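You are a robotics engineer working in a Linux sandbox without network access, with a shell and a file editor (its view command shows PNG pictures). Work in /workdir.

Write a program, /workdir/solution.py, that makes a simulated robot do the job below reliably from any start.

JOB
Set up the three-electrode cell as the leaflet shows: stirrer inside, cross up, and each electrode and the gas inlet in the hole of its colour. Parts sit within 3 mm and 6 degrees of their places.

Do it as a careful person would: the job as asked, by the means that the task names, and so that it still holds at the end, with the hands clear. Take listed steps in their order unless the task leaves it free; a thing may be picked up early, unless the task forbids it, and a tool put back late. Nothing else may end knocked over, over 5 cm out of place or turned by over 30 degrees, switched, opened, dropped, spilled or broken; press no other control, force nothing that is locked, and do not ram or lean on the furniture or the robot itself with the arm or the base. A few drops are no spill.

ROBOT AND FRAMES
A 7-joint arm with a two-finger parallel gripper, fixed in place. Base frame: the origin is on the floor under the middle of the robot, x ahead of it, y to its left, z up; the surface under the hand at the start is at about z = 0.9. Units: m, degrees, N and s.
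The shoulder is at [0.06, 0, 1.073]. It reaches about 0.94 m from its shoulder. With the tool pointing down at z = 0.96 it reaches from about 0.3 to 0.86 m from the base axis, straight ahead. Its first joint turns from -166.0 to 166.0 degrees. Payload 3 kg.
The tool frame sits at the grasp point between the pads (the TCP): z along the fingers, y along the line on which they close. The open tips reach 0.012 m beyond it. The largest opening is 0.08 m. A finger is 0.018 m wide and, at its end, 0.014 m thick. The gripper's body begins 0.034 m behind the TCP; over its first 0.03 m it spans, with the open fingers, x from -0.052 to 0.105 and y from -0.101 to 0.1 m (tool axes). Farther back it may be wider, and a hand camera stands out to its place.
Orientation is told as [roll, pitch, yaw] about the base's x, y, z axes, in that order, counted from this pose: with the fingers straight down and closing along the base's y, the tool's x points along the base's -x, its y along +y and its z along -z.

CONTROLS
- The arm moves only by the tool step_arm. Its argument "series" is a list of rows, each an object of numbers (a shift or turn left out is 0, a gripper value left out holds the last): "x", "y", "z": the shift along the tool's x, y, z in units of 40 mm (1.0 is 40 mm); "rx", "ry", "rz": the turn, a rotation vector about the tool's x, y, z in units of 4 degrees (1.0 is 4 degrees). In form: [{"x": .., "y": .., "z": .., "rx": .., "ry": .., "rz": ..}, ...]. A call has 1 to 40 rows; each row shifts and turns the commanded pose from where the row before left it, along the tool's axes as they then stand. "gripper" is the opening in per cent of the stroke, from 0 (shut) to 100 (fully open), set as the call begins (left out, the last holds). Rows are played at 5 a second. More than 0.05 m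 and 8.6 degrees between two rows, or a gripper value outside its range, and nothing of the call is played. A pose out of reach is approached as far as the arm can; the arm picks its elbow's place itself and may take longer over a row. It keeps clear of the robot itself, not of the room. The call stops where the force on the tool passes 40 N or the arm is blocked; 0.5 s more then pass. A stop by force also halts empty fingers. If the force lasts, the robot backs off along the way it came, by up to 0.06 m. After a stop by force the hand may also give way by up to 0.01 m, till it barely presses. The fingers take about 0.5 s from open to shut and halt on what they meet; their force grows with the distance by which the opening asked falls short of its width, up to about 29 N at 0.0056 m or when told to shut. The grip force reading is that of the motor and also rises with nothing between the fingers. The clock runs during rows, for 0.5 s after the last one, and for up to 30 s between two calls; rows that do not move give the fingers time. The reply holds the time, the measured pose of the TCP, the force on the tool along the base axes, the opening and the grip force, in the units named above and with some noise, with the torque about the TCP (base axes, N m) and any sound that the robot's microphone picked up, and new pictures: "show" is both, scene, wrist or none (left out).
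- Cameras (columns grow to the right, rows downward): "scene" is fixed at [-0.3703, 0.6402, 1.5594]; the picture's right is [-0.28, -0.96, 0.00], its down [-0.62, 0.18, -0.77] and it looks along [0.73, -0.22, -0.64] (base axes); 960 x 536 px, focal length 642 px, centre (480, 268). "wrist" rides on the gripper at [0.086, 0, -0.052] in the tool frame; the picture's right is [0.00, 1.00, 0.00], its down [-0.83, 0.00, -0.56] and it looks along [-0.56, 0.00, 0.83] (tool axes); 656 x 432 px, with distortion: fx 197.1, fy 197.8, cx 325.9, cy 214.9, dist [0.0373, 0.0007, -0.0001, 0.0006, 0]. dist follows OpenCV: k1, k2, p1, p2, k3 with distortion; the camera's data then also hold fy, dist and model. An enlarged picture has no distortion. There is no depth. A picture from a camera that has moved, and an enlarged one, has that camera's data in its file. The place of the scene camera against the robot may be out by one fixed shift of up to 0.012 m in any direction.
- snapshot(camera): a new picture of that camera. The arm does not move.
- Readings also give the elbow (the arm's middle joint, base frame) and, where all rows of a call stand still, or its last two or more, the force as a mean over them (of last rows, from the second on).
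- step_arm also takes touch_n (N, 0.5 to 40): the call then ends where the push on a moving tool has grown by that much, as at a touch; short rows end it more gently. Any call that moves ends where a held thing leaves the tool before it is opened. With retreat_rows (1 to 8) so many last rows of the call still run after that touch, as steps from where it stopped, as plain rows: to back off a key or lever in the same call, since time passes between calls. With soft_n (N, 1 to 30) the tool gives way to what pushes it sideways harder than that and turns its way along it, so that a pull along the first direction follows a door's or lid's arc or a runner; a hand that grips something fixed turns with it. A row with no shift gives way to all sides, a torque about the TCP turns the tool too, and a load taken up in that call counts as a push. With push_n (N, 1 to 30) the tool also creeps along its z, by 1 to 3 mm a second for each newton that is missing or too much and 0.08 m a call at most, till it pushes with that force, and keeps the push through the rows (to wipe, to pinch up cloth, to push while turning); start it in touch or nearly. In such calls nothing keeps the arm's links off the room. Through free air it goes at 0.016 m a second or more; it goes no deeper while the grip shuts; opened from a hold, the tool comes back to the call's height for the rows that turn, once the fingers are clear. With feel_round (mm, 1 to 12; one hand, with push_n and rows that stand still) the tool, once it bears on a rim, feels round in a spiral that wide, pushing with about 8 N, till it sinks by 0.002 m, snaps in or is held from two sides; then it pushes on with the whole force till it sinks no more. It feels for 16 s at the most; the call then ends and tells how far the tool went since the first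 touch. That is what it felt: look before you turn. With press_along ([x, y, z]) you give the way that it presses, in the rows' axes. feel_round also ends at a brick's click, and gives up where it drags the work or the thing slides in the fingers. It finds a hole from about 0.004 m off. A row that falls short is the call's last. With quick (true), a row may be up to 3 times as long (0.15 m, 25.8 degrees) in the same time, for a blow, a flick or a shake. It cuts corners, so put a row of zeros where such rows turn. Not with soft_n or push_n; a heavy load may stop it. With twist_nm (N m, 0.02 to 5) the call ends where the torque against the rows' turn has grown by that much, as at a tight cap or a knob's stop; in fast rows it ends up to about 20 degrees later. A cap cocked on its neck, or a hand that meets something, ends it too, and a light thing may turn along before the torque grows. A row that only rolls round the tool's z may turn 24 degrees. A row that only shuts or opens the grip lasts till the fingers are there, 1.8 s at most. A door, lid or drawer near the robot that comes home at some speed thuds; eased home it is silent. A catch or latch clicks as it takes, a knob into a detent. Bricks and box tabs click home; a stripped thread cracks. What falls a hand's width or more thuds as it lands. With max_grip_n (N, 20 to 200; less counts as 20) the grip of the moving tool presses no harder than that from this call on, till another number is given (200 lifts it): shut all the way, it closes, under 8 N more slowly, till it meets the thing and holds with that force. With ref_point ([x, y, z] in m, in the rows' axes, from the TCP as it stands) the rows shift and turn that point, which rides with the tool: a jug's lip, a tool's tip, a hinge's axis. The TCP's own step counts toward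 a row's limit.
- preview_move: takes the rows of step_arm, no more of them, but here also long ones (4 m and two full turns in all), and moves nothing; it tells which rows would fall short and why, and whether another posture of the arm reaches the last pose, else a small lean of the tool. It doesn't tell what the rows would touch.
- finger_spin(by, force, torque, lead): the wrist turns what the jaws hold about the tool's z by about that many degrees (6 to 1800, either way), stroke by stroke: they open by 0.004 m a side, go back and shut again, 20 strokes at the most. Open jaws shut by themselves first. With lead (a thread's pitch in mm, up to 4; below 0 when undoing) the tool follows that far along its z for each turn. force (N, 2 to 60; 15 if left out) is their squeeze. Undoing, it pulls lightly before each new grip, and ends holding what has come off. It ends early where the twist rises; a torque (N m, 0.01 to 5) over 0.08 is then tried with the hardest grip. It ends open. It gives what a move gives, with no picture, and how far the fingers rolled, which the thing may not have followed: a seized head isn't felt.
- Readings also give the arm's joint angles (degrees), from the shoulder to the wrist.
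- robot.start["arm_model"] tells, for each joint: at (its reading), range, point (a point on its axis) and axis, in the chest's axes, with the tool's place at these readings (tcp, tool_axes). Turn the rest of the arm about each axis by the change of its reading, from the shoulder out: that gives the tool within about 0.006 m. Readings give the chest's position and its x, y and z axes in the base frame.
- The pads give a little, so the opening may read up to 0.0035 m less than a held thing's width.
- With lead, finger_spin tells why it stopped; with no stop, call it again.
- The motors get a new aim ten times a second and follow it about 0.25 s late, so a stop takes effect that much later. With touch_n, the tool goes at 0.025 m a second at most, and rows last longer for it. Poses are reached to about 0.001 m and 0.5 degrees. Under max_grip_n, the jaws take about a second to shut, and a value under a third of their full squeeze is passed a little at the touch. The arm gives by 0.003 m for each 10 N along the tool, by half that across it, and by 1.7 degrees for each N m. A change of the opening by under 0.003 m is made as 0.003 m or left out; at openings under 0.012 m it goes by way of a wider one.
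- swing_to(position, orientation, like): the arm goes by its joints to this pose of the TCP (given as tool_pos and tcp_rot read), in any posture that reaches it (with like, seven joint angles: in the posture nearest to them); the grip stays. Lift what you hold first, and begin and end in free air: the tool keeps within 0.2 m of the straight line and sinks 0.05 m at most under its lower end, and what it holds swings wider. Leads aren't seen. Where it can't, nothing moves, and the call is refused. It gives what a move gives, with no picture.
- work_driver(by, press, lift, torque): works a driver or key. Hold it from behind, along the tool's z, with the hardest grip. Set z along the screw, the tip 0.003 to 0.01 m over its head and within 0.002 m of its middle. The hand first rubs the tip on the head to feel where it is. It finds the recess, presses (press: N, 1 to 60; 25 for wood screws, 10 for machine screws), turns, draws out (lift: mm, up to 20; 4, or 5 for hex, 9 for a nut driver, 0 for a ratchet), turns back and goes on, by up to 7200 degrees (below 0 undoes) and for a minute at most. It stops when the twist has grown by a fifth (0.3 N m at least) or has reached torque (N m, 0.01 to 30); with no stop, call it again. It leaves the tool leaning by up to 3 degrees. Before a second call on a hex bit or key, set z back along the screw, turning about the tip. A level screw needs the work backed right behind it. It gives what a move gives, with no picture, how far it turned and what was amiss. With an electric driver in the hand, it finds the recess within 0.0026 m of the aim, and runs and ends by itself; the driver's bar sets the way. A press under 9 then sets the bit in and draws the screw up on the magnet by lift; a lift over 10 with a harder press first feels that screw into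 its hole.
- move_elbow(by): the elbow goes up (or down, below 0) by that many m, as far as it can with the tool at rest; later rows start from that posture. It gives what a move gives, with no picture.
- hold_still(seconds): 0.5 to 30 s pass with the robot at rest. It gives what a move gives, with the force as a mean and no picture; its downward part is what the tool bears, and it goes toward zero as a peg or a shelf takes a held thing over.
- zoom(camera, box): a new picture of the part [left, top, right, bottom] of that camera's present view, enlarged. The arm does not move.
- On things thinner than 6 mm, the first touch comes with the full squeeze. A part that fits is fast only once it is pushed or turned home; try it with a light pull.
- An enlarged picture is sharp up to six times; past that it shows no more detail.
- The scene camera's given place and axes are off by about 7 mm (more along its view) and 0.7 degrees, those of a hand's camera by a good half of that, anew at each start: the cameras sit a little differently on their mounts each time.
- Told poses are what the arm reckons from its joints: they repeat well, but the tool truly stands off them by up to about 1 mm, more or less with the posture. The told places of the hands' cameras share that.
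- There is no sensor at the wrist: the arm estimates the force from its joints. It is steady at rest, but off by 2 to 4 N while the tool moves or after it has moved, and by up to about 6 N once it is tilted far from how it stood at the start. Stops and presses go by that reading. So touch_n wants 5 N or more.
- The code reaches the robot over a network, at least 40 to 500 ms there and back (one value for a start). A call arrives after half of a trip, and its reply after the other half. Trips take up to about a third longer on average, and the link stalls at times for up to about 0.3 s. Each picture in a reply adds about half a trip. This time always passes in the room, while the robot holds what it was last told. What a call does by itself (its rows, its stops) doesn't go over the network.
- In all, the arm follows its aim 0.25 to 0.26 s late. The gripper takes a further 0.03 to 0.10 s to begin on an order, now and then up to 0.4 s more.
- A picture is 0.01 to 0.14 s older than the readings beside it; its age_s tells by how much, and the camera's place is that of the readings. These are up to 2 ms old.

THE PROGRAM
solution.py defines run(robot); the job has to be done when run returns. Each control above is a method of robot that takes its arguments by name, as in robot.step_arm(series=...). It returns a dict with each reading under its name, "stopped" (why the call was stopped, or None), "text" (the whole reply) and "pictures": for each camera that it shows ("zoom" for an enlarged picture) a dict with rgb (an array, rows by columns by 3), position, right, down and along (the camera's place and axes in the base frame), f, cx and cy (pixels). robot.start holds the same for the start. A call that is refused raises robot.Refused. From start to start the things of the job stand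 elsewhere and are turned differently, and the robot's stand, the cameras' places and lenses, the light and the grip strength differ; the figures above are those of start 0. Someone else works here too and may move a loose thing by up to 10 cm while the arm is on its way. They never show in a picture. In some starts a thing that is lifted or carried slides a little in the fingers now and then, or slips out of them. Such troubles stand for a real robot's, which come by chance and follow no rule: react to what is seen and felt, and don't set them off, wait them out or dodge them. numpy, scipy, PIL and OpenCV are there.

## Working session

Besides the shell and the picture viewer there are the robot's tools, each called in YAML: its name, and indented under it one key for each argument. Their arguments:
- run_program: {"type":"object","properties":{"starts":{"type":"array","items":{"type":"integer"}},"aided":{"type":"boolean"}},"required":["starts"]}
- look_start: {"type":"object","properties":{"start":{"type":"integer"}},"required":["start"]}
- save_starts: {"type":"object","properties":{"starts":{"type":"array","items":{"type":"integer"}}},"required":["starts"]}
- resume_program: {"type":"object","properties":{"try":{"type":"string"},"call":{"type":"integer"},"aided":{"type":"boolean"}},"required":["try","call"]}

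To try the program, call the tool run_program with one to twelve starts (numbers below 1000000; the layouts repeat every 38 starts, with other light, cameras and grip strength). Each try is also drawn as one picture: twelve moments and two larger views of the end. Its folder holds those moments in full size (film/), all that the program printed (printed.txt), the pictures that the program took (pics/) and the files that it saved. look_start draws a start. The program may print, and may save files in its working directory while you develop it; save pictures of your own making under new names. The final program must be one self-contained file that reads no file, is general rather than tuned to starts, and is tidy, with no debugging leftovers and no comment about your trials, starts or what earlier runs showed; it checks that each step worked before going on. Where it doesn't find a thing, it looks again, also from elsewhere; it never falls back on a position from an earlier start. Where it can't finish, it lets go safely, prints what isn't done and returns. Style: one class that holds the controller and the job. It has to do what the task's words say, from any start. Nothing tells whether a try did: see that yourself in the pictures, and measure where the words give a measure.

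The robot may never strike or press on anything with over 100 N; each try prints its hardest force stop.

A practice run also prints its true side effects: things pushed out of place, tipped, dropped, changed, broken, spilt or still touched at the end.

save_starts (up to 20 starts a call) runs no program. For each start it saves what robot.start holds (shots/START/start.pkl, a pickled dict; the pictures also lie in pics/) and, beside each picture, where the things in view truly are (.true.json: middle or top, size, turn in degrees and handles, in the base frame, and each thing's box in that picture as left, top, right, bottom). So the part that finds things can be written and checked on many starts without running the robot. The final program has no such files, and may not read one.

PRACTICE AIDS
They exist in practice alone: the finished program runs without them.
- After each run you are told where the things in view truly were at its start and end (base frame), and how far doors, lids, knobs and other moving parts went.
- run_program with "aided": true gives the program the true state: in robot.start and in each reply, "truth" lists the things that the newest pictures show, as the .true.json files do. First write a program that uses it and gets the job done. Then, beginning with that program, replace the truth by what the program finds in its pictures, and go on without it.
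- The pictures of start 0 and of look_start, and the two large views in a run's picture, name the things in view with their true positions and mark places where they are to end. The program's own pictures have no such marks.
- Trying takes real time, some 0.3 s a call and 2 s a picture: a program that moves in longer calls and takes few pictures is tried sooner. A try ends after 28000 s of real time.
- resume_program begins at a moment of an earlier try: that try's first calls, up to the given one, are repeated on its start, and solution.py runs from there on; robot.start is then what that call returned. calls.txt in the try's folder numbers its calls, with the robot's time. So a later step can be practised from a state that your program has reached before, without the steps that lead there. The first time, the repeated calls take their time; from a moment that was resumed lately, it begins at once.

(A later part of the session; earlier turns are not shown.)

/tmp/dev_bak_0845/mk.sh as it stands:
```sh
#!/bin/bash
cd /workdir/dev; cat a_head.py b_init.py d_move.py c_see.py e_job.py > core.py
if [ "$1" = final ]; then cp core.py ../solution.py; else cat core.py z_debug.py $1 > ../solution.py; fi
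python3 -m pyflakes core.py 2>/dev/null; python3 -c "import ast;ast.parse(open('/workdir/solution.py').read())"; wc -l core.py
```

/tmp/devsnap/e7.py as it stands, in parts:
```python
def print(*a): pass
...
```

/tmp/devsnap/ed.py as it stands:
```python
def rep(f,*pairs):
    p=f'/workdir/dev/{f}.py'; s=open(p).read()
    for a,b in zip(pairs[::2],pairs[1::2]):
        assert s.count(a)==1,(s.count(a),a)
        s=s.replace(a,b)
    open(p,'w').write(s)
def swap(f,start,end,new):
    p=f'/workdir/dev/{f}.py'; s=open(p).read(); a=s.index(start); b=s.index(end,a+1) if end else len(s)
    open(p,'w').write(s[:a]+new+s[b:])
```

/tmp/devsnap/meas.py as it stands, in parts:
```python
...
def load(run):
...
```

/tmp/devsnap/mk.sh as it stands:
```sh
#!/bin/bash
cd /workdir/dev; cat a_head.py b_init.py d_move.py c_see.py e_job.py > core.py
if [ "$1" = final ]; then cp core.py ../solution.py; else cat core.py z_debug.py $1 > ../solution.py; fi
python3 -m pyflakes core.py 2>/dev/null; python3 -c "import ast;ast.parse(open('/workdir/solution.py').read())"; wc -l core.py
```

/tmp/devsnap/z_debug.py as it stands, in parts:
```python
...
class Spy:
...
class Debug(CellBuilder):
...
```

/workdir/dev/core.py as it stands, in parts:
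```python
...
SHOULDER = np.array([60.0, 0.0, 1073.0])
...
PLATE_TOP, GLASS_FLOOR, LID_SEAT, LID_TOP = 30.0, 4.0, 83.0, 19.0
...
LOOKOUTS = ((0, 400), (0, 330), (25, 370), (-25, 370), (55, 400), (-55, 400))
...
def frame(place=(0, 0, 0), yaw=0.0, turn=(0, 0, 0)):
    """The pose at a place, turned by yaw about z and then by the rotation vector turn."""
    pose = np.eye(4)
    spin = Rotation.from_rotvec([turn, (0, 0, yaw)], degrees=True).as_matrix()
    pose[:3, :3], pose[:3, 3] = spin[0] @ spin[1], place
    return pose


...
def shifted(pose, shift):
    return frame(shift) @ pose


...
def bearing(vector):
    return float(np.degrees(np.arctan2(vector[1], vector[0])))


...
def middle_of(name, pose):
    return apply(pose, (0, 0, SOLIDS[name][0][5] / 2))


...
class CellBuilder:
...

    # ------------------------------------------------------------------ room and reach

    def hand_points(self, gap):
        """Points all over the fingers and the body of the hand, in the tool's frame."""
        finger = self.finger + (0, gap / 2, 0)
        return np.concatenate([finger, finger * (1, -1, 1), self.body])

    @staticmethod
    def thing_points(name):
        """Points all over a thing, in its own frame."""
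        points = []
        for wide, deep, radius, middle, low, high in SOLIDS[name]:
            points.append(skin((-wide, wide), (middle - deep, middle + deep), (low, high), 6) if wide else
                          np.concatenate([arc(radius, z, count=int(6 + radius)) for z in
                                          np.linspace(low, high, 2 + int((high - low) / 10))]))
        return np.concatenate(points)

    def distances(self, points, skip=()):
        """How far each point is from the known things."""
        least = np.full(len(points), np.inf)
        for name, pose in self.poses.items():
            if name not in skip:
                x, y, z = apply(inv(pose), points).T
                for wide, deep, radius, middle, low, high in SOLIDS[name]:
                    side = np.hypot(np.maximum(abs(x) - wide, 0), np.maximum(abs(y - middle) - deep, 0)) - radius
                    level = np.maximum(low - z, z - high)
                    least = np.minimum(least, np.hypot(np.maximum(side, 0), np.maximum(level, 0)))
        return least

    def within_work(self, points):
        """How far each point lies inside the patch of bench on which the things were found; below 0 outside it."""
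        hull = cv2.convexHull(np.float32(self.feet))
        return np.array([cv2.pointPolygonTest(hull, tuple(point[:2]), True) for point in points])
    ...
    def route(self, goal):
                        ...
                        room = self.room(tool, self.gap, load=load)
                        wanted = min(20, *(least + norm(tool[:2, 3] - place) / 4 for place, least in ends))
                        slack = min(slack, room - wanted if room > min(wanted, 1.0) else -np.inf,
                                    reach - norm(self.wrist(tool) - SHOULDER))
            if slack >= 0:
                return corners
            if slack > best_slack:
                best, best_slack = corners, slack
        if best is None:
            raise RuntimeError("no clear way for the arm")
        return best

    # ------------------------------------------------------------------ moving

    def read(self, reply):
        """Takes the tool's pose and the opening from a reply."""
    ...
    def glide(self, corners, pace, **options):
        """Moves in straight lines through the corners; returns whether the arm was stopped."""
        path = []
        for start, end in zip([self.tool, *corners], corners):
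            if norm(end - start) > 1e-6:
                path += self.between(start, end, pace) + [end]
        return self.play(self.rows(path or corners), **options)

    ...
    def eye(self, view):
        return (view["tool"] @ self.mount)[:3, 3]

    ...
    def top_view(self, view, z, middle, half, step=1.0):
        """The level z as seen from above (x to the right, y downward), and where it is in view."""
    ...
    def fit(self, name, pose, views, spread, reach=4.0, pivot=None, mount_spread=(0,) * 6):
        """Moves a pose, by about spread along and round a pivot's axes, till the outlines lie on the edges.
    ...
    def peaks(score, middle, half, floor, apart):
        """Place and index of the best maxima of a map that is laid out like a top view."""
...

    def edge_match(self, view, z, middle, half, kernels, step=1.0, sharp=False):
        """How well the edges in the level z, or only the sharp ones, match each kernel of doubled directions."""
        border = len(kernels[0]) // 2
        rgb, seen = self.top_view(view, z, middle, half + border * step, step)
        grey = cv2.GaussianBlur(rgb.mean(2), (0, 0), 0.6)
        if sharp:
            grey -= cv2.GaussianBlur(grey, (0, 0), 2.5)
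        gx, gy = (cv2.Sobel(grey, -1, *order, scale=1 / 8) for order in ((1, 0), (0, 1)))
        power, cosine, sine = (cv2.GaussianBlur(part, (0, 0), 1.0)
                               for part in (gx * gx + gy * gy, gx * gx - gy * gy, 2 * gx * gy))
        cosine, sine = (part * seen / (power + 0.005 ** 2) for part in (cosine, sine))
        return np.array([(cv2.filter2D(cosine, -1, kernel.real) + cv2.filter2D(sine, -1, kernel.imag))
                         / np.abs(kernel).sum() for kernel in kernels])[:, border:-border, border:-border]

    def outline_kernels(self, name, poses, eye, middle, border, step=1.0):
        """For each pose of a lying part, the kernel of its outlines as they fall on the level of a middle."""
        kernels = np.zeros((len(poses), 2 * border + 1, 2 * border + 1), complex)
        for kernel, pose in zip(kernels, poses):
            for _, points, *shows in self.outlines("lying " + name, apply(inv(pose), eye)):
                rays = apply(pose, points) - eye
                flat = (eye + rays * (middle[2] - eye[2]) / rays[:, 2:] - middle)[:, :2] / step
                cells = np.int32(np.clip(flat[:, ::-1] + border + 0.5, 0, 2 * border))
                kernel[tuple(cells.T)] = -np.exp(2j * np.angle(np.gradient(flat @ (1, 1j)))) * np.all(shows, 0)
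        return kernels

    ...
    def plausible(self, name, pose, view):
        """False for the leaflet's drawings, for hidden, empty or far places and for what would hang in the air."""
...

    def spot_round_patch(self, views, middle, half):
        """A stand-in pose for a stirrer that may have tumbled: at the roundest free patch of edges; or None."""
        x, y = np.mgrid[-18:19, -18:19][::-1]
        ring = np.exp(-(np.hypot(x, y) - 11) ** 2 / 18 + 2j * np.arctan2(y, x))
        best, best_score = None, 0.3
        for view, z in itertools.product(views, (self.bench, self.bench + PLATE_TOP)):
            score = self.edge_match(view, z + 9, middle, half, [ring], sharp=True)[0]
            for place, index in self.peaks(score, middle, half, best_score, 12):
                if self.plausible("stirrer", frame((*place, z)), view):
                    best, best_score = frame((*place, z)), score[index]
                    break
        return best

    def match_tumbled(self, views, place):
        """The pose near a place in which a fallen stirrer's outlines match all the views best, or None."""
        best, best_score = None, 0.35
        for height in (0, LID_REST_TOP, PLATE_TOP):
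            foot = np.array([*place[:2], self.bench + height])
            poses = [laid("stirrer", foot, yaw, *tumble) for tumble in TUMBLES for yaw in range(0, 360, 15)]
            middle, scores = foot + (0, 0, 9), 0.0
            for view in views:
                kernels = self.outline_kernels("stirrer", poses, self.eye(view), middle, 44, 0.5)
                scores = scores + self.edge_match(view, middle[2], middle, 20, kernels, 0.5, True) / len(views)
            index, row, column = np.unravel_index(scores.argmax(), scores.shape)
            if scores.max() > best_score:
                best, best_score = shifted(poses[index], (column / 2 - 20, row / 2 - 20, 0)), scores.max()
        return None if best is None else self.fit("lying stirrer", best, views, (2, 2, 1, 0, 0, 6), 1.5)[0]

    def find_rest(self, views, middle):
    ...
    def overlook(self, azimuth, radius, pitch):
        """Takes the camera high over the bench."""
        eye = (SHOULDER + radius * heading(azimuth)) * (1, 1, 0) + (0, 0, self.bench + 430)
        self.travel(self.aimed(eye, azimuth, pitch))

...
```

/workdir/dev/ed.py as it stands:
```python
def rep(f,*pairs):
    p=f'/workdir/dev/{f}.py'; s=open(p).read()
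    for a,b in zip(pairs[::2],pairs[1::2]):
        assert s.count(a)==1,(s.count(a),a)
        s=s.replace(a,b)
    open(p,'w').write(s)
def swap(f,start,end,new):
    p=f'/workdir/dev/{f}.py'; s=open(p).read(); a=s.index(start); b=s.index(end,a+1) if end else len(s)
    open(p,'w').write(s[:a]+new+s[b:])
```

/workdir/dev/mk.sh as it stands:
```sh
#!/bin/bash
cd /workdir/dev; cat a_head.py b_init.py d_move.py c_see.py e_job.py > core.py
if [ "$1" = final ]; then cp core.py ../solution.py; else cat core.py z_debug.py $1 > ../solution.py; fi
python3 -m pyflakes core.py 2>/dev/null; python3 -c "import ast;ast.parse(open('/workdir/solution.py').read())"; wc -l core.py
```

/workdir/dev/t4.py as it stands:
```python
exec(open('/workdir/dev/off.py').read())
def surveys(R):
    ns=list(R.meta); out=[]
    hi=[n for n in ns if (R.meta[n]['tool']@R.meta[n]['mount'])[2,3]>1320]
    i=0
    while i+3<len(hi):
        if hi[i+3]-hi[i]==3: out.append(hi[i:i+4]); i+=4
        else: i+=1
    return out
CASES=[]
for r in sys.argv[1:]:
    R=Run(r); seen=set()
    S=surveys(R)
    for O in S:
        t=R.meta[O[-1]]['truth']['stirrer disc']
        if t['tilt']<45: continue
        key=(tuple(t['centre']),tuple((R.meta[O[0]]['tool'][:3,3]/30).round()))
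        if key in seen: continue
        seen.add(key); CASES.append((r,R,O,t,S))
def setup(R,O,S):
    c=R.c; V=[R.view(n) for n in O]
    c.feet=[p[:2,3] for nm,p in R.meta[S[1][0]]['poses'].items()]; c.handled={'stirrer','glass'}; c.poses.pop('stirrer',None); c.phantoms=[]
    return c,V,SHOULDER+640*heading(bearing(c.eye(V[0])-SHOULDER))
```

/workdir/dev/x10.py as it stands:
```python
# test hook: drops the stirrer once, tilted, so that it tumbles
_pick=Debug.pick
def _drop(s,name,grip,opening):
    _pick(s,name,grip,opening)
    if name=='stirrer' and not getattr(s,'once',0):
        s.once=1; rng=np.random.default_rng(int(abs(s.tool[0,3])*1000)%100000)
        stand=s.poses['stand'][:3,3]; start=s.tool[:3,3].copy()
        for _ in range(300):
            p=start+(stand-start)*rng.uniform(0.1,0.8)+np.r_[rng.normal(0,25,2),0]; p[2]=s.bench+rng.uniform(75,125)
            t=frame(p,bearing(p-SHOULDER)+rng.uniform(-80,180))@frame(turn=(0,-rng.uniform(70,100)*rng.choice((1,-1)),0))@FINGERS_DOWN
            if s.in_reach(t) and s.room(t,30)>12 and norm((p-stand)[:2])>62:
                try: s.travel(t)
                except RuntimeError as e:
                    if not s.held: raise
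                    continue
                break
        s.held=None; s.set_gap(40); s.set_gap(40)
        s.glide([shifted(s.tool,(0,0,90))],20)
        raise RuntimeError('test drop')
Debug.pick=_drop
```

```bash
cd /workdir/dev; python3 - <<'E'
exec(open('ed.py').read())
swap('c_see','    def edge_match(','    def outline_kernels(','''    @staticmethod
    def edge_maps(rgb, seen, sharp):
        """How surely each point is on an edge, or on a sharp one, and the cosine and sine of its doubled direction."""
        grey = cv2.GaussianBlur(rgb.mean(2), (0, 0), 0.6)
        if sharp:
            grey -= cv2.GaussianBlur(grey, (0, 0), 2.5)
        gx, gy = (cv2.Sobel(grey, -1, *order, scale=1 / 8) for order in ((1, 0), (0, 1)))
        parts = [cv2.GaussianBlur(part, (0, 0), 1.0) for part in (gx * gx + gy * gy, gx * gx - gy * gy, 2 * gx * gy)]
        return [part * seen / (parts[0] + 0.005 ** 2) for part in parts]

    def edge_match(self, view, z, middle, half, kernels, step=1.0, sharp=False):
        """How well the edges in the level z match each kernel of doubled directions."""
        border = len(kernels[0]) // 2
        _, cosine, sine = self.edge_maps(*self.top_view(view, z, middle, half + border * step, step), sharp)
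        return np.array([(cv2.filter2D(cosine, -1, kernel.real) + cv2.filter2D(sine, -1, kernel.imag))
                         / np.abs(kernel).sum() for kernel in kernels])[:, border:-border, border:-border]

''')
swap('c_see','    def spot_round_patch(','    def match_tumbled(','''    def spot_speck(self, views, middle, half):
        """A stand-in pose for a stirrer that may have tumbled: a small, light patch of edges on bare ground; or None."""
        radius = np.hypot(*np.mgrid[-27:28, -27:28])
        core, disc, around = (mask / mask.sum() for mask in (radius < 10, radius < 13, abs(radius - 22.5) < 4.5))
        best, best_score = None, 0.65
        for view, z in itertools.product(views, (self.bench, self.bench + PLATE_TOP)):
            rgb, seen = self.top_view(view, z + 9, middle, half)
            maps = self.edge_maps(rgb, seen, True)
            edges, cosine, sine = (cv2.filter2D(part, -1, disc) for part in maps)
            clutter = cv2.filter2D(np.maximum(maps[0], ~seen), -1, around)
            lightness = np.minimum(cv2.filter2D(rgb.min(2), -1, core) / 0.65, 1)
            score = (1.3 * edges - 0.3 * np.hypot(cosine, sine) - 0.7 * clutter) * lightness
            for place, index in self.peaks(score, middle, half, best_score, 12):
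                if self.plausible("stirrer", frame((*place, z)), view):
                    best, best_score = frame((*place, z)), score[index]
                    break
        return best

''')
rep('c_see','''        return None if best is None else self.fit("lying stirrer", best, views, (2, 2, 1, 0, 0, 6), 1.5)[0]
''','''        if best is None:
            return None
        pose, share, _ = self.fit("lying stirrer", best, views, (2, 2, 1, 0, 0, 6), 1.5)
        return pose if share > 0.25 else None
''')
rep('e_job','spot_round_patch','spot_speck')
E
cat > t6.py <<'E'
exec(open('t4.py').read())
for r,R,O,t,S in CASES:
    c,V,middle=setup(R,O,S); P=1000*np.array(t['centre']); t0=time.time()
    p=c.spot_speck(V,middle,440); print(r[-4:],O[0],t['tilt'],None if p is None else (middle_of('stirrer',p)-P).round(),f'{time.time()-t0:.1f}')
E
python3 t6.py 067_start10{43,45,46,48,51} 068_start10{43,45,51}; ./mk.sh x10.py;  awk 'length>120{print FILENAME": "FNR}' core.py
```

```text
1043 75 180 [ 1. -1. -0.] 2.7
1043 80 180 [-2.  1. -0.] 2.8
1043 85 180 [ 0.  0. -0.] 2.5
1045 76 180 [ 0.  1. -0.] 2.5
1045 81 180 [ 5.  2. -0.] 2.6
1045 86 180 [ 1.  0. -0.] 2.7
1046 75 90 [-1. -1. -3.] 2.6
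1046 80 90 [-0. -1. -3.] 2.6
1046 85 90 [ 0. -0. -3.] 2.5
1048 73 90 [-1.  5. -4.] 2.5
1048 78 90 [-2.  2. -4.] 2.6
1048 83 90 [ 1.  3. -4.] 2.5
1051 73 180 [ 4. -5.  0.] 2.7
1051 78 180 [ 2. -1.  0.] 2.7
1051 83 180 [ 2. -5.  0.] 3.0
1043 89 90 [-1.  4. -4.] 2.5
1043 154 90 [-3.  5. -4.] 2.5
1043 204 90 [-2.  2. -4.] 2.5
1045 72 180 [-0.  1.  0.] 2.7
1045 106 90 [ 1.  1. -4.] 2.6
1051 74 120 [ 1. -1. -3.] 2.7
1567 core.py
core.py: 803
```

```bash
cd /workdir/dev; python3 - <<'E'
exec(open('ed.py').read())
rep('c_see','"""A stand-in pose for a stirrer that may have tumbled: a small, light patch of edges on bare ground; or None."""','"""A stand-in pose for a tumbled stirrer: a small, light patch of edges on bare ground; or None."""')
E
./mk.sh x10.py;  awk 'length>120{print FILENAME": "FNR}' core.py
```

```text
1567 core.py
```

run_program:
  starts: [1051,1052,1053,1054,1055,1056]
  aided: true

```text
start 1051: the program ran to its end; ended at 773 s after 398 calls; force stops 0; side effects: none; picture: runs/069_start1051/film.png
truly, at the start (base frame, m): cell stand middle [0.541, 0.535, 0.957], turned 130.0 degrees; glass cell middle [0.384, 0.428, 0.93], turned -11.0 degrees; stirrer disc middle [0.352, 0.633, 0.907], turned 36.0 degrees; cell lid middle [0.307, 0.72, 0.915], turned -105.0 degrees; reference electrode middle [0.641, 0.389, 0.953], turned -52.0 degrees; working electrode middle [0.665, 0.358, 0.953], turned -52.0 degrees; gas inlet middle [0.69, 0.326, 0.954], turned -52.0 degrees; counter electrode middle [0.715, 0.295, 0.953], turned -52.0 degrees
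truly, at the end (base frame, m): cell stand middle [0.47, 0.585, 0.957], turned 128.0 degrees; glass cell middle [0.475, 0.589, 0.96], turned 3.0 degrees; stirrer disc middle [0.475, 0.589, 0.94], turned -142.0 degrees; cell lid middle [0.464, 0.58, 0.992], turned 128.0 degrees; reference electrode middle [0.474, 0.572, 0.995], turned 107.0 degrees; working electrode middle [0.493, 0.587, 0.995], turned -99.0 degrees; gas inlet middle [0.459, 0.591, 0.996], turned 41.0 degrees; counter electrode middle [0.478, 0.606, 0.995], turned -68.0 degrees
MOVED cell stand t15-17 cur None [-54.  37.   0.] -3.0 0
MOVED cell stand t17-17 cur None [-17.  13.   0.] 1.0 0
Trouble: the views of the stand do not agree.
Trouble: test drop.
Trouble: the stirrer is not where it was.
relay stirrer
The cell is set up.
cpu 177 t 773 calls 398

start 1052: the program ran to its end; ended at 489 s after 307 calls; force stops 0; side effects: none; picture: runs/069_start1052/film.png
truly, at the start (base frame, m): cell stand middle [0.251, 0.563, 0.957], turned 3.0 degrees; glass cell middle [0.028, 0.412, 0.93], turned 43.0 degrees; stirrer disc middle [0.011, 0.665, 0.913], turned 124.0 degrees; cell lid middle [0.301, 0.43, 0.909], turned -94.0 degrees; reference electrode middle [0.444, 0.527, 0.953], turned 27.0 degrees; working electrode middle [0.479, 0.545, 0.953], turned 27.0 degrees; gas inlet middle [0.515, 0.563, 0.954], turned 27.0 degrees; counter electrode middle [0.551, 0.581, 0.953], turned 27.0 degrees; lid rest middle [0.023, 0.602, 0.903], turned 9.0 degrees
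truly, at the end (base frame, m): cell stand middle [0.251, 0.563, 0.957], turned 3.0 degrees; glass cell middle [0.251, 0.556, 0.96], turned 179.0 degrees; stirrer disc middle [0.251, 0.556, 0.94], turned 2.0 degrees; cell lid middle [0.25, 0.57, 0.992], turned 2.0 degrees; reference electrode middle [0.238, 0.567, 0.995], turned -26.0 degrees; working electrode middle [0.239, 0.543, 0.995], turned 13.0 degrees; gas inlet middle [0.262, 0.568, 0.996], turned 65.0 degrees; counter electrode middle [0.263, 0.544, 0.995], turned 64.0 degrees; electrode cell leaflet middle [0.325, 0.779, 1.033], turned 8.0 degrees; electrode holder middle [0.497, 0.554, 0.93], turned 27.0 degrees; lid rest middle [0.023, 0.602, 0.903], turned 9.0 degrees
Trouble: the arm did not get where it was sent.
Trouble: test drop.
relay stirrer
The cell is set up.
cpu 70 t 489 calls 307

start 1053: the program ran to its end; ended at 798 s after 253 calls; force stops 0; side effects: ec stirrer on the floor; picture: runs/069_start1053/film.png
truly, at the start (base frame, m): cell stand middle [0.281, 0.632, 0.957], turned 49.0 degrees; glass cell middle [0.351, 0.421, 0.93], turned 64.0 degrees; stirrer disc middle [0.319, 0.501, 0.907], turned -172.0 degrees; cell lid middle [0.081, 0.735, 0.915], turned 7.0 degrees; reference electrode middle [0.505, 0.462, 0.953], turned -60.0 degrees; working electrode middle [0.525, 0.428, 0.953], turned -60.0 degrees; gas inlet middle [0.545, 0.393, 0.954], turned -60.0 degrees; counter electrode middle [0.565, 0.358, 0.953], turned -60.0 degrees
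truly, at the end (base frame, m): cell stand middle [0.281, 0.632, 0.957], turned 49.0 degrees; glass cell middle [0.286, 0.627, 0.96], turned 84.0 degrees; cell lid middle [0.081, 0.735, 0.915], turned 7.0 degrees; reference electrode middle [0.505, 0.462, 0.953], turned -60.0 degrees; working electrode middle [0.525, 0.428, 0.953], turned -60.0 degrees; gas inlet middle [0.545, 0.393, 0.954], turned -60.0 degrees; counter electrode middle [0.565, 0.358, 0.953], turned -60.0 degrees; electrode cell leaflet middle [0.549, 0.69, 1.033], turned -40.0 degrees
Trouble: test drop.
Trouble: the stirrer is not where it was.
Not in place: stirrer, lid, gas inlet, reference electrode, counter electrode, working electrode.
cpu 315 t 797 calls 253

start 1054: the program ran to its end; ended at 575 s after 335 calls; force stops 0; side effects: none; picture: runs/069_start1054/film.png
truly, at the start (base frame, m): cell stand middle [0.406, 0.444, 0.957], turned -115.0 degrees; glass cell middle [0.134, 0.544, 0.93], turned 96.0 degrees; stirrer disc middle [0.269, 0.53, 0.907], turned -155.0 degrees; cell lid middle [0.315, 0.604, 0.909], turned -117.0 degrees; reference electrode middle [0.539, 0.378, 0.953], turned -41.0 degrees; working electrode middle [0.569, 0.351, 0.953], turned -41.0 degrees; gas inlet middle [0.599, 0.325, 0.954], turned -41.0 degrees; counter electrode middle [0.63, 0.299, 0.953], turned -41.0 degrees; electrode holder middle [0.584, 0.338, 0.93], turned -41.0 degrees
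truly, at the end (base frame, m): cell stand middle [0.406, 0.444, 0.957], turned -115.0 degrees; glass cell middle [0.4, 0.447, 0.96], turned 131.0 degrees; stirrer disc middle [0.4, 0.447, 0.94], turned 65.0 degrees; cell lid middle [0.413, 0.44, 0.992], turned -114.0 degrees; reference electrode middle [0.416, 0.453, 0.995], turned -60.0 degrees; working electrode middle [0.394, 0.462, 0.995], turned 29.0 degrees; gas inlet middle [0.406, 0.431, 0.996], turned 4.0 degrees; counter electrode middle [0.384, 0.441, 0.995], turned 80.0 degrees; electrode cell leaflet middle [0.561, 0.615, 1.033], turned -40.0 degrees; electrode holder middle [0.585, 0.338, 0.93], turned -41.0 degrees
Trouble: test drop.
relay stirrer
The cell is set up.
cpu 104 t 575 calls 335

start 1055: the program ran to its end; ended at 569 s after 328 calls; force stops 0; side effects: none; picture: runs/069_start1055/film.png
truly, at the start (base frame, m): cell stand middle [0.422, 0.525, 0.957], turned 79.0 degrees; glass cell middle [0.265, 0.674, 0.93], turned -81.0 degrees; stirrer disc middle [0.156, 0.569, 0.907], turned -158.0 degrees; cell lid middle [0.161, 0.757, 0.915], turned 171.0 degrees; reference electrode middle [0.534, 0.374, 0.953], turned -8.0 degrees; working electrode middle [0.574, 0.369, 0.953], turned -8.0 degrees; gas inlet middle [0.613, 0.364, 0.954], turned -8.0 degrees; counter electrode middle [0.653, 0.358, 0.953], turned -8.0 degrees; electrode holder middle [0.593, 0.366, 0.93], turned -8.0 degrees
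truly, at the end (base frame, m): cell stand middle [0.422, 0.525, 0.957], turned 79.0 degrees; glass cell middle [0.429, 0.523, 0.96], turned -138.0 degrees; cell lid middle [0.414, 0.526, 0.992], turned 78.0 degrees; reference electrode middle [0.414, 0.513, 0.995], turned 45.0 degrees; working electrode middle [0.438, 0.508, 0.995], turned 65.0 degrees; gas inlet middle [0.42, 0.536, 0.996], turned 5.0 degrees; counter electrode middle [0.443, 0.532, 0.995], turned -55.0 degrees; electrode holder middle [0.594, 0.366, 0.93], turned -8.0 degrees; electrode cell leaflet middle [0.523, 0.758, 1.033], turned -46.0 degrees
Trouble: the fingers did not close on the stirrer as they should.
Trouble: test drop.
Trouble: the gas inlet slipped out of the fingers.
The cell is set up.
cpu 62 t 568 calls 328

start 1056: the program ran to its end; ended at 632 s after 351 calls; force stops 0; side effects: none; picture: runs/069_start1056/film.png
truly, at the start (base frame, m): cell stand middle [0.561, 0.515, 0.957], turned -59.0 degrees; glass cell middle [0.405, 0.644, 0.93], turned 44.0 degrees; stirrer disc middle [0.409, 0.745, 0.91], turned -45.0 degrees; cell lid middle [0.317, 0.583, 0.909], turned 44.0 degrees; reference electrode middle [0.664, 0.428, 0.953], turned -37.0 degrees; working electrode middle [0.696, 0.404, 0.953], turned -37.0 degrees; gas inlet middle [0.728, 0.38, 0.954], turned -37.0 degrees; counter electrode middle [0.76, 0.356, 0.953], turned -37.0 degrees; lid rest middle [0.364, 0.772, 0.903], turned -58.0 degrees
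truly, at the end (base frame, m): cell stand middle [0.561, 0.515, 0.957], turned -59.0 degrees; glass cell middle [0.555, 0.511, 0.96], turned 151.0 degrees; stirrer disc middle [0.554, 0.513, 0.94], turned -58.0 degrees; cell lid middle [0.567, 0.518, 0.992], turned -58.0 degrees; reference electrode middle [0.559, 0.527, 0.995], turned 85.0 degrees; working electrode middle [0.538, 0.514, 0.995], turned -91.0 degrees; gas inlet middle [0.571, 0.506, 0.996], turned 32.0 degrees; counter electrode middle [0.551, 0.494, 0.995], turned -65.0 degrees; electrode holder middle [0.712, 0.392, 0.93], turned -37.0 degrees
Trouble: test drop.
relay stirrer
The cell is set up.
cpu 104 t 632 calls 351
```

```bash
cd /workdir/dev; python3 - <<'E'
import pickle
for r in ('069_start1053','069_start1055','069_start1051','069_start1052','069_start1054','069_start1056'):
    v,_=pickle.load(open(f'/workdir/runs/{r}/views.pkl','rb')); last=None; print(r)
    for m in v:
        t=m['truth'].get('stirrer disc')
        if t and (t['centre'],t['tilt'])!=last: print('   ',m['n'],t['centre'],t['tilt'],t['yaw'],m['held']); last=(t['centre'],t['tilt'])
E
grep -n -B8 -A6 "test drop" ../runs/069_start1053/log.txt | cut -c1-230; grep -n -B3 -A3 "did not get" ../runs/069_start1052/log.txt | cut -c1-330
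```

```text
069_start1053
    3 [0.319, 0.501, 0.907] 0 -172.0 None
    77 [0.059, 0.267, 0.011] 90 91.0 None
069_start1055
    3 [0.156, 0.569, 0.907] 0 -158.0 None
    89 [0.162, 0.507, 0.907] 0 -158.0 None
    114 [0.21, 0.579, 0.907] 0 -123.0 None
    133 [0.429, 0.523, 1.034] 0 169.0 stirrer
    143 [0.429, 0.523, 0.941] 0 169.0 None
    176 [0.429, 0.523, 0.94] 0 169.0 None
069_start1051
    3 [0.352, 0.633, 0.907] 0 36.0 None
    92 [0.337, 0.688, 0.916] 120 173.0 None
    173 [0.438, 0.367, 0.911] 90 150.0 None
    206 [0.351, 0.433, 0.907] 0 -148.0 None
    225 [0.477, 0.591, 1.035] 0 -142.0 stirrer
    235 [0.475, 0.589, 0.941] 0 -142.0 None
    268 [0.475, 0.589, 0.94] 0 -142.0 None
069_start1052
    9 [0.011, 0.665, 0.913] 0 124.0 None
    80 [0.022, 0.59, 0.917] 90 56.0 None
    113 [0.043, 0.481, 0.907] 0 93.0 None
    132 [0.25, 0.555, 1.035] 0 3.0 stirrer
    142 [0.25, 0.556, 0.941] 0 2.0 None
    175 [0.251, 0.556, 0.94] 0 2.0 None
    207 [0.25, 0.556, 0.94] 0 2.0 None
    297 [0.251, 0.556, 0.94] 0 2.0 None
069_start1054
    3 [0.269, 0.53, 0.907] 0 -155.0 None
    74 [0.305, 0.498, 0.907] 180 -145.0 None
    108 [0.157, 0.557, 0.91] 119 -157.0 None
    141 [0.187, 0.499, 0.907] 0 131.0 None
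    160 [0.399, 0.449, 1.032] 1 65.0 stirrer
    170 [0.4, 0.447, 0.941] 0 65.0 None
    203 [0.4, 0.447, 0.94] 0 65.0 None
069_start1056
    3 [0.409, 0.745, 0.91] 29 -45.0 None
    84 [0.388, 0.664, 0.907] 180 162.0 None
    118 [0.486, 0.629, 0.911] 90 -117.0 None
    151 [0.421, 0.622, 0.907] 0 -176.0 None
    170 [0.555, 0.512, 1.034] 0 -59.0 stirrer
    180 [0.554, 0.513, 0.941] 0 -59.0 None
    213 [0.554, 0.513, 0.94] 0 -59.0 None
    248 [0.555, 0.513, 0.94] 0 -59.0 None
    278 [0.554, 0.513, 0.94] 0 -58.0 None
88-  #67 t140 rows 4 {'gripper': 25.499999999999996} [318.7 501.2 922.9] [-0.1, -0.1, 142.3] F [-1.2, -0.2, 1.0] w 0.0203 0.0 mean force: [-1.33, -0.27, 0.97]
89-  #68 t142 rows 4 {'gripper': 17.5} [318.7 501.2 922.9] [-0.1, -0.1, 142.3] F [-1.4, -0.2, 1.0] w 0.0153 18.3 mean force: [-1.35, -0.29, 0.98]
90-stirrer prior ERR -0.3 0.3 1.6 a-0.5 lean 0.0/0
91-  #69 t144 rows 3  [318.8 501.  936.1] [-0.1, -0.1, 142.3] F [-0.8, -0.2, -0.6] w 0.0153 18.5  err [-0.2 -0.1  0.2] [ 0. -0.  0.]
92-  #70 t151 rows 31  [314.1 560.5 992.6] [0.9, 78.6, -145.9] F [0.7, -5.9, -0.3] w 0.0153 19.6  err [ 0.5  0.1 -0.8] [0.1 0.2 0.2]
93-  #71 t153 rows 4 {'gripper': 50.0} [314.1 560.3 992.6] [0.9, 78.6, -145.9] F [0.9, -5.6, -0.1] w 0.0403 0.0 mean force: [0.76, -5.7, -0.18]
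94-  #72 t155 rows 4 {'gripper': 50.0} [314.1 560.4 992.6] [0.9, 78.6, -145.9] F [0.8, -5.8, 0.0] w 0.0403 0.0 mean force: [0.75, -5.73, -0.16] | heard: thud, thud
95-  #73 t157 rows 6  [ 313.3  559.9 1081.8] [0.9, 78.6, -145.9] F [0.7, -6.6, -0.8] w 0.0403 0.1  err [1.  0.  0.8] [0. 0. 0.]
96:PRINT Trouble: test drop.
97-  #74 t159 rows 4 {'gripper': 60.375} [ 313.3  559.9 1081.8] [0.9, 78.6, -145.9] F [0.9, -6.3, -1.1] w 0.0482 0.0 mean force: [0.73, -6.41, -0.9]
98-  #75 t161 rows 7  [ 256.1  521.4 1095.8] [0.9, 78.6, -145.9] F [2.1, -4.5, 0.6] w 0.0482 0.1  err [-0.1 -0.9  0.4] [0. 0. 0.]
99-===== stirrer
100-  #76 t169 rows 33  [ 245.5  525.1 1277.7] [0.1, 2.9, 70.3] F [-1.0, -0.9, 0.8] w 0.0482 0.1  err [-0.3  0.   0.5] [0.1 0.1 0.1]
101-spot stand [77, 78, 79, 80] 4 ERR 0.0 0.4 0.8 a0.1 lean 0.0/0
102-spot stirrer [77, 78, 79, 80] 238 ERR None
1-  #1 t1 rows 2  [ -52.2  501.9 1245.1] [0.0, 0.2, 0.0] F [0.9, -0.6, -0.8] w 0.08 0.0 out of reach, approached as far as the arm can: row 1 (row 1: the arm would meet the robot's body; short by 0.01 m and 0.0 degrees) err [-0.4  0.  -9.9] [0. 0. 0.]
2-  #2 t3 rows 16  [ -19.5  499.1 1260.4] [-0.2, -3.0, 28.3] F [-0.2, 1.5, -0.7] w 0.08 0.1 out of reach, approached as far as the arm can: row 6 (row 6: the arm would meet the robot's body; short by 0.008 m and 6.0 degrees) err [-63.8 -38.  -30. ] [ -7.3  -6.4 -62.1]
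3:PRINT Trouble: the arm did not get where it was sent.
4-  #3 t3 rows 1  [ -19.5  499.  1260.4] [-0.2, -3.0, 28.2] F [-0.2, 1.4, -0.7] w 0.08 0.1 mean force: [-0.21, 1.4, -0.74] err [-0.   0.1  0. ] [-0.  -0.  -0.1]
5-  #4 t4 rows 11  [ -18.6  498.8 1260.3] [-0.2, -3.0, 28.7] F [-0.4, 0.7, -0.9] w 0.08 0.0 out of reach, approached as far as the arm can: row 1 (row 1: the arm would meet the robot's body; short by 0.01 m and 6.0 degrees) err [-30.2 -99.6 -31.6] [ -7.2  -6.4 -61.7]
6:PRINT Trouble: the arm did not get where it was sent.
7-  #5 t5 rows 1  [ -18.6  498.8 1260.4] [-0.2, -3.0, 28.7] F [-0.3, 0.7, -0.8] w 0.08 0.1 mean force: [-0.34, 0.71, -0.83] err [0.  0.  0.1] [-0.  0. -0.]
8-  #6 t6 rows 15  [ -18.5  498.8 1260.4] [-0.2, -3.0, 29.3] F [-0.6, -0.2, -0.4] w 0.08 0.0 out of reach, approached as far as the arm can: row 1 (row 1: the arm would meet the robot's body; short by 0.01 m and 6.0 degrees) err [145.2  -9.2 -41. ] [-10.   -5.8 -85.9]
9:PRINT Trouble: the arm did not get where it was sent.
10-  #7 t7 rows 1  [ -18.6  498.8 1260.4] [-0.2, -3.0, 29.2] F [-0.6, -0.2, -0.4] w 0.08 0.0 mean force: [-0.55, -0.18, -0.43] err [-0.1 -0.   0. ] [-0.  -0.  -0.1]
11-  #8 t9 rows 8  [ 250.6  423.7 1293.3] [0.4, -10.1, 65.8] F [0.6, 0.1, 1.8] w 0.08 0.1  err [-0.7  0.1 -0.4] [0.4 0.1 0. ]
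12-leaflet True ?
```

```bash
cd /workdir/dev; cat cross.py; python3 cross.py 069
```

```text
import sys,glob,json,cv2,numpy as np
ims=[]
def aim(f,j,z):
    h,w=cv2.imread(f[:-4]+'png').shape[:2]
    r=np.array(j['along'])+np.array(j['right'])*(w/2-j['cx'])/j['f']+np.array(j['down'])*(h/2-j['cy'])/j['f']; r/=np.linalg.norm(r); p=np.array(j['position'])
    return (p+r*(z-p[2])/r[2])[:2],np.degrees(np.arccos(-r[2]))
for d in sorted(glob.glob(f'/workdir/runs/{sys.argv[1]}_*')):
    J=[(f,json.load(open(f))) for f in sorted(glob.glob(d+'/pics/*_zoom.json'))]
    o=np.mean([aim(f,j,1.014)[0] for f,j in J[-4:]],0)
    c=[f for f,j in J if j['position'][2]<1.2 and np.linalg.norm(aim(f,j,0.945)[0]-o)<0.025 and aim(f,j,0.945)[1]<20]
    pair=[]
    for f in (c[-1] if c else None,J[-1][0]):
        im=cv2.imread(f[:-4]+'png') if f else np.zeros((432,656,3),np.uint8); h,w=im.shape[:2]
        pair.append(cv2.resize(im[:,(w-h)//2:(w+h)//2],(200,200),interpolation=cv2.INTER_AREA))
    im=np.hstack(pair); cv2.putText(im,d.split('start')[-1],(4,22),0,0.8,(0,0,255),2); ims.append(im)
while len(ims)%3: ims.append(ims[0]*0)
cv2.imwrite('/tmp/m.png',np.vstack([np.hstack(ims[i:i+3]) for i in range(0,len(ims),3)]))
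```

```bash
cd /workdir/runs/069_start1052; ls . film; head -12 calls.txt | cut -c1-300; grep -l "robot's body" ../*/log.txt | head -20; grep -h "out of reach" ../*/log.txt | grep -o "(row [0-9]*: [^;]*" | sed 's/row [0-9]*//' | sort | uniq -c; cat pics/000_scene.json 2>/dev/null | head -30
```

```text
.:
calls.txt
film
film.png
log.txt
pics
printed.txt
solution.py
views.pkl

film:
00_0s.png
01_25s.png
02_59s.png
03_86s.png
04_112s.png
05_132s.png
06_188s.png
07_226s.png
08_279s.png
09_349s.png
10_410s.png
11_489s.png
1 0.8 s step_arm
2 2.6 s step_arm
3 3.4 s step_arm
4 4.2 s step_arm
5 5.0 s step_arm
6 5.8 s step_arm
7 6.6 s step_arm
8 8.8 s step_arm
9 8.8 s zoom
10 14.6 s step_arm
11 14.7 s zoom
12 17.8 s step_arm
../032_start52/log.txt
../060_start1006/log.txt
../069_start1052/log.txt
      1 (: joint 2, 5 at its end (1 is at the shoulder)
      1 (: joint 3 at its end (1 is at the shoulder)
     43 (: the arm is stretched
      6 (: the arm would meet the robot's body
{"position": [0.9142, 0.2847, 1.467], "right": [0.374, 0.9274, 0.0], "down": [0.4828, -0.1947, -0.8538], "along": [-0.7919, 0.3193, -0.5206], "f": 679.6, "cx": 480.0, "cy": 268.0, "age_s": 0.125}
```

look_start:
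  start: 1052

```text
t: 0.0
tool_pos: [-0.0518, 0.5019, 1.2324]
tcp_rot: [0.0, 0.2, 0.0]
force: [0.0, 0.0, 0.0]
ft_torque: [0.0, 0.0, 0.0]
grip_width: 0.08
finger_force: 0.1
joint angles: [24.9, -24.2, 63.6, 103.5, 21.7, 88.0, 85.5]
elbow: [-0.058, 0.027, 1.376]
chest position: [0.0002, 0.0001, 1.073]
chest axes: [[1.0, -0.0004, 0.0], [0.0004, 1.0, 0.0], [0.0, 0.0, 1.0]]
pictures: runs/070_start1052/pics/000_scene.png, runs/070_start1052/pics/000_wrist.png
```

save_starts:
  starts: [1052]

```text
shots/1052: start.pkl, pics/000_scene.true.json, pics/000_wrist.true.json
```

View /workdir/runs/070_start1052/pics/000_scene.png

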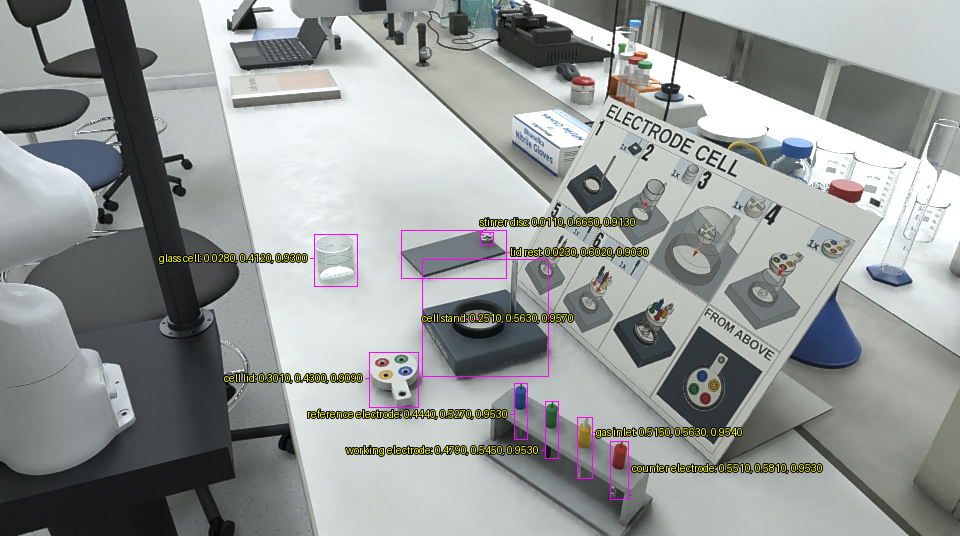

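```bash
cd /workdir/runs; for r in 032_start52 060_start1006; do echo $r; grep -n -B2 -A3 "robot's body" $r/log.txt | cut -c1-330; done; grep -h -B1 -A2 "at its end" */log.txt | cut -c1-330; python3 - <<'E'
import pickle,glob,numpy as np
rows=[]
for f in sorted(glob.glob('/workdir/shots/*/start.pkl'),key=lambda f:int(f.split('/')[-2])):
    s=pickle.load(open(f,'rb')); p=np.array(s['tool_pos']); 
    k=[k for k in s if 'joint' in k]
    rows.append((int(f.split('/')[-2]),p,s['tcp_rot'],s[k[0]],s['elbow']))
for n,p,r,j,e in rows: print(n,n%38,p.round(2),r,round(np.degrees(np.arctan2(p[1],p[0]-.06))),j)
E
```

```text
032_start52
1:  #1 t2 rows 3  [ -97.5  434.4 1245.9] [0.0, 0.1, -0.1] F [-0.1, -0.4, 0.6] w 0.0799 0.0 out of reach, approached as far as the arm can: row 2 (row 2: the arm would meet the robot's body; short by 0.009 m and 0.0 degrees) err [ 0.1 -0.3 -9.1] [ 0.  -0.1 -0.1]
2-  #2 t6 rows 14  [ 167.2  482.2 1293.6] [-0.1, -9.9, 77.4] F [0.9, -0.1, 1.1] w 0.0799 0.1  err [ 0.2 -0.5  0.6] [-0.1 -0.1  0. ]
3-leaflet True ?
4-spot stand [3] 12 ERR -0.6 3.0 0.0 a-0.4 lean 0.0/0
060_start1006
139-  #115 t255 rows 9  [ 206.3  445.  1253. ] [-0.1, 15.0, 72.1] F [-2.8, -0.1, 1.1] w 0.0799 0.0  err [-1.1 -0.4 -0.9] [-0.1  0.   0.2]
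140-spot stirrer [116, 117, 118, 119] 223 ERR -228.3 -281.6 1.9 a25.3 lean 13.4/180
141:  #120 t270 rows 14  [-131.   395.1 1047.9] [-1.1, 21.9, 139.0] F [-2.3, 0.7, -2.6] w 0.0799 0.0 out of reach, approached as far as the arm can: row 11 (row 11: the arm would meet the robot's body; short by 0.012 m and 2.0 degrees) err [-62.2  56.4  22.4] [  6.1   1.1 -13.4]
142-PRINT Trouble: the arm did not get where it was sent.
143-  #121 t272 rows 4 {'gripper': 100.0} [-130.9  395.2 1048. ] [-1.1, 21.9, 139.0] F [-1.6, -0.2, -2.1] w 0.0799 0.2 mean force: [-1.59, -0.12, -2.13]
144-  #122 t274 rows 7  [-150.7  411.  1113.1] [-1.1, 21.9, 139.0] F [-2.9, -1.0, -0.4] w 0.0799 0.1  err [-0.8  0.3 -0.2] [ 0. -0. -0.]
  #65 t149 rows 4  [384.7 690.3 979.7] [0.0, 0.1, 70.0] F [-1.7, 0.1, -0.1] w 0.0577 44.0  err [-0.5  0.9 -0.4] [ 0.  -0.1 -0.1]
  #66 t152 rows 39  [ 384.4  689.7 1010.1] [0.2, 8.3, 90.5] F [-1.1, 0.5, -0.2] w 0.0577 44.1 out of reach, approached as far as the arm can: row 8 (row 8: joint 3 at its end (1 is at the shoulder); short by 0.001 m and 4.0 degrees) err [-10.1   0.   59.3] [  78.5   29.3 -107.2]
PRINT Trouble: the arm did not get where it was sent.
  #67 t153 rows 7  [ 383.5  689.4 1013.8] [0.2, 8.3, 90.5] F [-1.4, -0.2, 0.1] w 0.0577 44.3 out of reach, approached as far as the arm can: row 1 (row 1: the arm is stretched; short by 0.008 m and 0.0 degrees) err [ -0.8  -0.9 -66.4] [ 0. -0.  0.]
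--
  #66 t122 rows 3  [314.  407.5 935.5] [-0.4, 0.2, 46.4] F [-0.8, 0.4, -1.1] w 0.0153 20.6  err [ 0.2 -0.8  0.4] [ 0. -0. -0.]
  #67 t129 rows 15  [ 344.5  403.4 1019. ] [0.7, -75.1, 57.0] F [-0.5, 0.2, -3.0] w 0.0153 20.1 out of reach, approached as far as the arm can: row 14 (row 14: joint 2, 5 at its end (1 is at the shoulder); short by 0.005 m and 5.0 degrees) err [-4.9 -1.1 -0.2] [-0.8 -5.2 -0.4]
  #68 t131 rows 4 {'gripper': 50.0} [ 344.8  403.3 1018.9] [0.8, -75.1, 57.0] F [-0.5, 0.3, -2.9] w 0.0404 0.2 mean force: [-0.47, 0.27, -2.93] | heard: thud
  #69 t132 rows 4 {'gripper': 50.0} [ 344.8  403.3 1018.9] [0.8, -75.1, 57.0] F [-0.5, 0.3, -2.9] w 0.0404 0.0 mean force: [-0.49, 0.27, -2.92]
0 0 [0.28 0.32 1.19] [0.0, 0.0, 0.0] 55 [55.9, -31.6, -0.8, 132.4, -0.4, 79.2, 55.3]
1 1 [0.4  0.33 1.25] [0.0, 0.0, 0.0] 44 [41.9, -15.6, 2.1, 108.7, 0.5, 86.8, 43.9]
2 2 [0.25 0.29 1.17] [0.0, -0.1, 0.0] 56 [13.0, -46.9, 31.4, 138.7, 22.5, 84.0, 33.2]
3 3 [-0.01  0.48  1.23] [0.0, 0.0, 0.0] 98 [46.1, -18.8, 43.7, 109.3, 12.9, 84.7, 87.0]
4 4 [0.26 0.48 1.17] [0.0, 0.0, 0.0] 67 [67.4, -7.2, 0.0, 112.6, 0.0, 74.6, 67.4]
5 5 [0.04 0.5  1.16] [0.0, -0.1, 0.1] 93 [46.3, -15.1, 42.0, 118.0, 10.4, 73.5, 84.3]
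6 6 [0.14 0.52 1.17] [0.1, 0.0, 0.0] 81 [76.8, -6.5, 4.5, 111.3, 0.5, 75.0, 81.1]
7 7 [0.37 0.15 1.24] [0.0, 0.0, 0.0] 26 [19.3, -37.3, 4.6, 128.2, 2.8, 89.1, 22.9]
8 8 [0.18 0.45 1.25] [0.0, 0.1, 0.0] 76 [73.4, -16.4, 1.8, 109.8, 0.6, 86.5, 75.1]
9 9 [0.11 0.49 1.19] [0.0, 0.0, 0.0] 85 [68.7, -13.3, 14.4, 115.4, 3.4, 77.5, 82.0]
10 10 [0.18 0.42 1.17] [0.0, 0.0, 0.1] 74 [71.6, -21.5, 1.8, 126.7, 0.7, 74.8, 73.1]
11 11 [0.4  0.38 1.16] [0.0, 0.0, 0.0] 48 [48.0, -8.6, 0.2, 115.0, 0.0, 73.6, 48.3]
12 12 [0.41 0.13 1.24] [0.0, 0.0, 0.0] 21 [15.0, -32.9, 4.4, 125.3, 2.4, 87.6, 18.6]
13 13 [0.41 0.26 1.21] [-0.1, 0.0, 0.1] 36 [34.1, -22.6, 1.8, 121.9, 0.6, 80.8, 35.5]
14 14 [0.16 0.54 1.22] [0.0, 0.0, 0.0] 80 [79.5, -3.0, 0.2, 100.9, 0.0, 82.1, 79.7]
15 15 [0.26 0.45 1.26] [0.0, 0.0, 0.0] 66 [64.3, -11.2, 1.7, 104.0, 0.3, 87.3, 65.9]
16 16 [0.2  0.52 1.24] [0.0, 0.0, 0.0] 75 [75.0, -3.2, 0.1, 97.1, 0.0, 86.1, 75.1]
17 17 [0.09 0.49 1.25] [0.0, 0.0, 0.0] 87 [63.8, -13.3, 20.0, 106.0, 4.5, 86.5, 83.1]
18 18 [-0.08  0.5   1.15] [0.0, 0.0, 0.0] 106 [56.6, -12.1, 45.9, 115.7, 9.1, 72.9, 99.2]
19 19 [0.42 0.22 1.21] [0.0, 0.0, 0.0] 31 [27.6, -25.5, 2.9, 124.4, 1.3, 81.1, 30.1]
20 20 [0.38 0.12 1.25] [0.0, 0.0, 0.1] 21 [14.0, -38.2, 4.9, 128.2, 3.0, 90.0, 17.8]
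21 21 [0.42 0.24 1.2 ] [0.0, 0.0, 0.0] 34 [32.0, -22.8, 1.7, 123.5, 0.7, 79.2, 33.6]
22 22 [0.11 0.36 1.19] [0.0, -0.1, 0.0] 82 [74.0, -36.4, 5.9, 134.8, 3.5, 81.4, 78.3]
23 23 [0.22 0.37 1.23] [0.0, 0.0, 0.0] 67 [67.1, -28.3, -0.3, 123.6, -0.1, 84.7, 66.8]
24 24 [-0.03  0.41  1.26] [0.0, 0.0, 0.0] 103 [73.1, -27.3, 22.6, 116.6, 10.1, 88.8, 93.1]
25 25 [0.47 0.12 1.21] [-0.2, 0.0, 0.0] 17 [13.6, -24.2, 2.7, 122.5, 0.9, 81.8, 15.9]
26 26 [0.45 0.26 1.16] [-0.1, 0.0, 0.0] 34 [32.2, -16.3, 1.6, 123.3, 0.4, 73.0, 33.5]
27 27 [-0.07  0.47  1.23] [0.0, 0.0, 0.1] 105 [45.7, -21.5, 49.1, 108.8, 16.1, 85.8, 91.5]
28 28 [0.41 0.37 1.26] [0.0, 0.0, 0.0] 46 [46.2, -8.8, 0.1, 101.3, 0.0, 87.5, 46.3]
29 29 [0.06 0.54 1.24] [0.0, 0.0, 0.0] 90 [76.1, -3.4, 13.7, 97.7, 0.8, 85.6, 89.7]
30 30 [0.21 0.48 1.25] [0.0, 0.0, 0.1] 72 [71.0, -9.4, 1.2, 103.0, 0.2, 86.4, 72.0]
31 31 [0.26 0.28 1.19] [0.0, 0.0, 0.0] 54 [64.2, -39.8, -7.3, 136.9, -4.7, 82.7, 59.2]
1052 26 [-0.05  0.5   1.23] [0.0, 0.2, 0.0] 103 [24.9, -24.2, 63.6, 103.5, 21.7, 88.0, 85.5]
```

```bash
cd /workdir/dev; cat > x13.py <<'E'
def run(robot):
    spy=Spy(robot); c=Debug(spy)
    J=lambda:builtins.print(c.tool[:3,3].round(),[v for k,v in spy.last.items() if 'joint' in k][0],'SHORT' if 'out of reach' in spy.last.get('text','') else '')
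    J()
    c.glide([shifted(c.tool,(0,0,max(1255-c.tool[2,3],0)))],40); J()
    az=bearing(c.tool[:3,3]-SHOULDER)
    c.glide([frame(SHOULDER,-az/3)@frame(-SHOULDER)@c.tool],40); J()
    scene=robot.start["pictures"]["scene"]; eye,ray=1000*np.array(scene["position"]),np.array(scene["along"])
    azimuth=bearing(eye+ray*(c.bench-eye[2])/ray[2]-SHOULDER); builtins.print('az',round(az),round(azimuth))
    for aside,radius in LOOKOUTS[:3]:
        try: c.overlook(azimuth+aside,radius,-10)
        except RuntimeError as e: builtins.print(e)
        J()
E
./mk.sh x13.py
```

```text
1567 core.py
```

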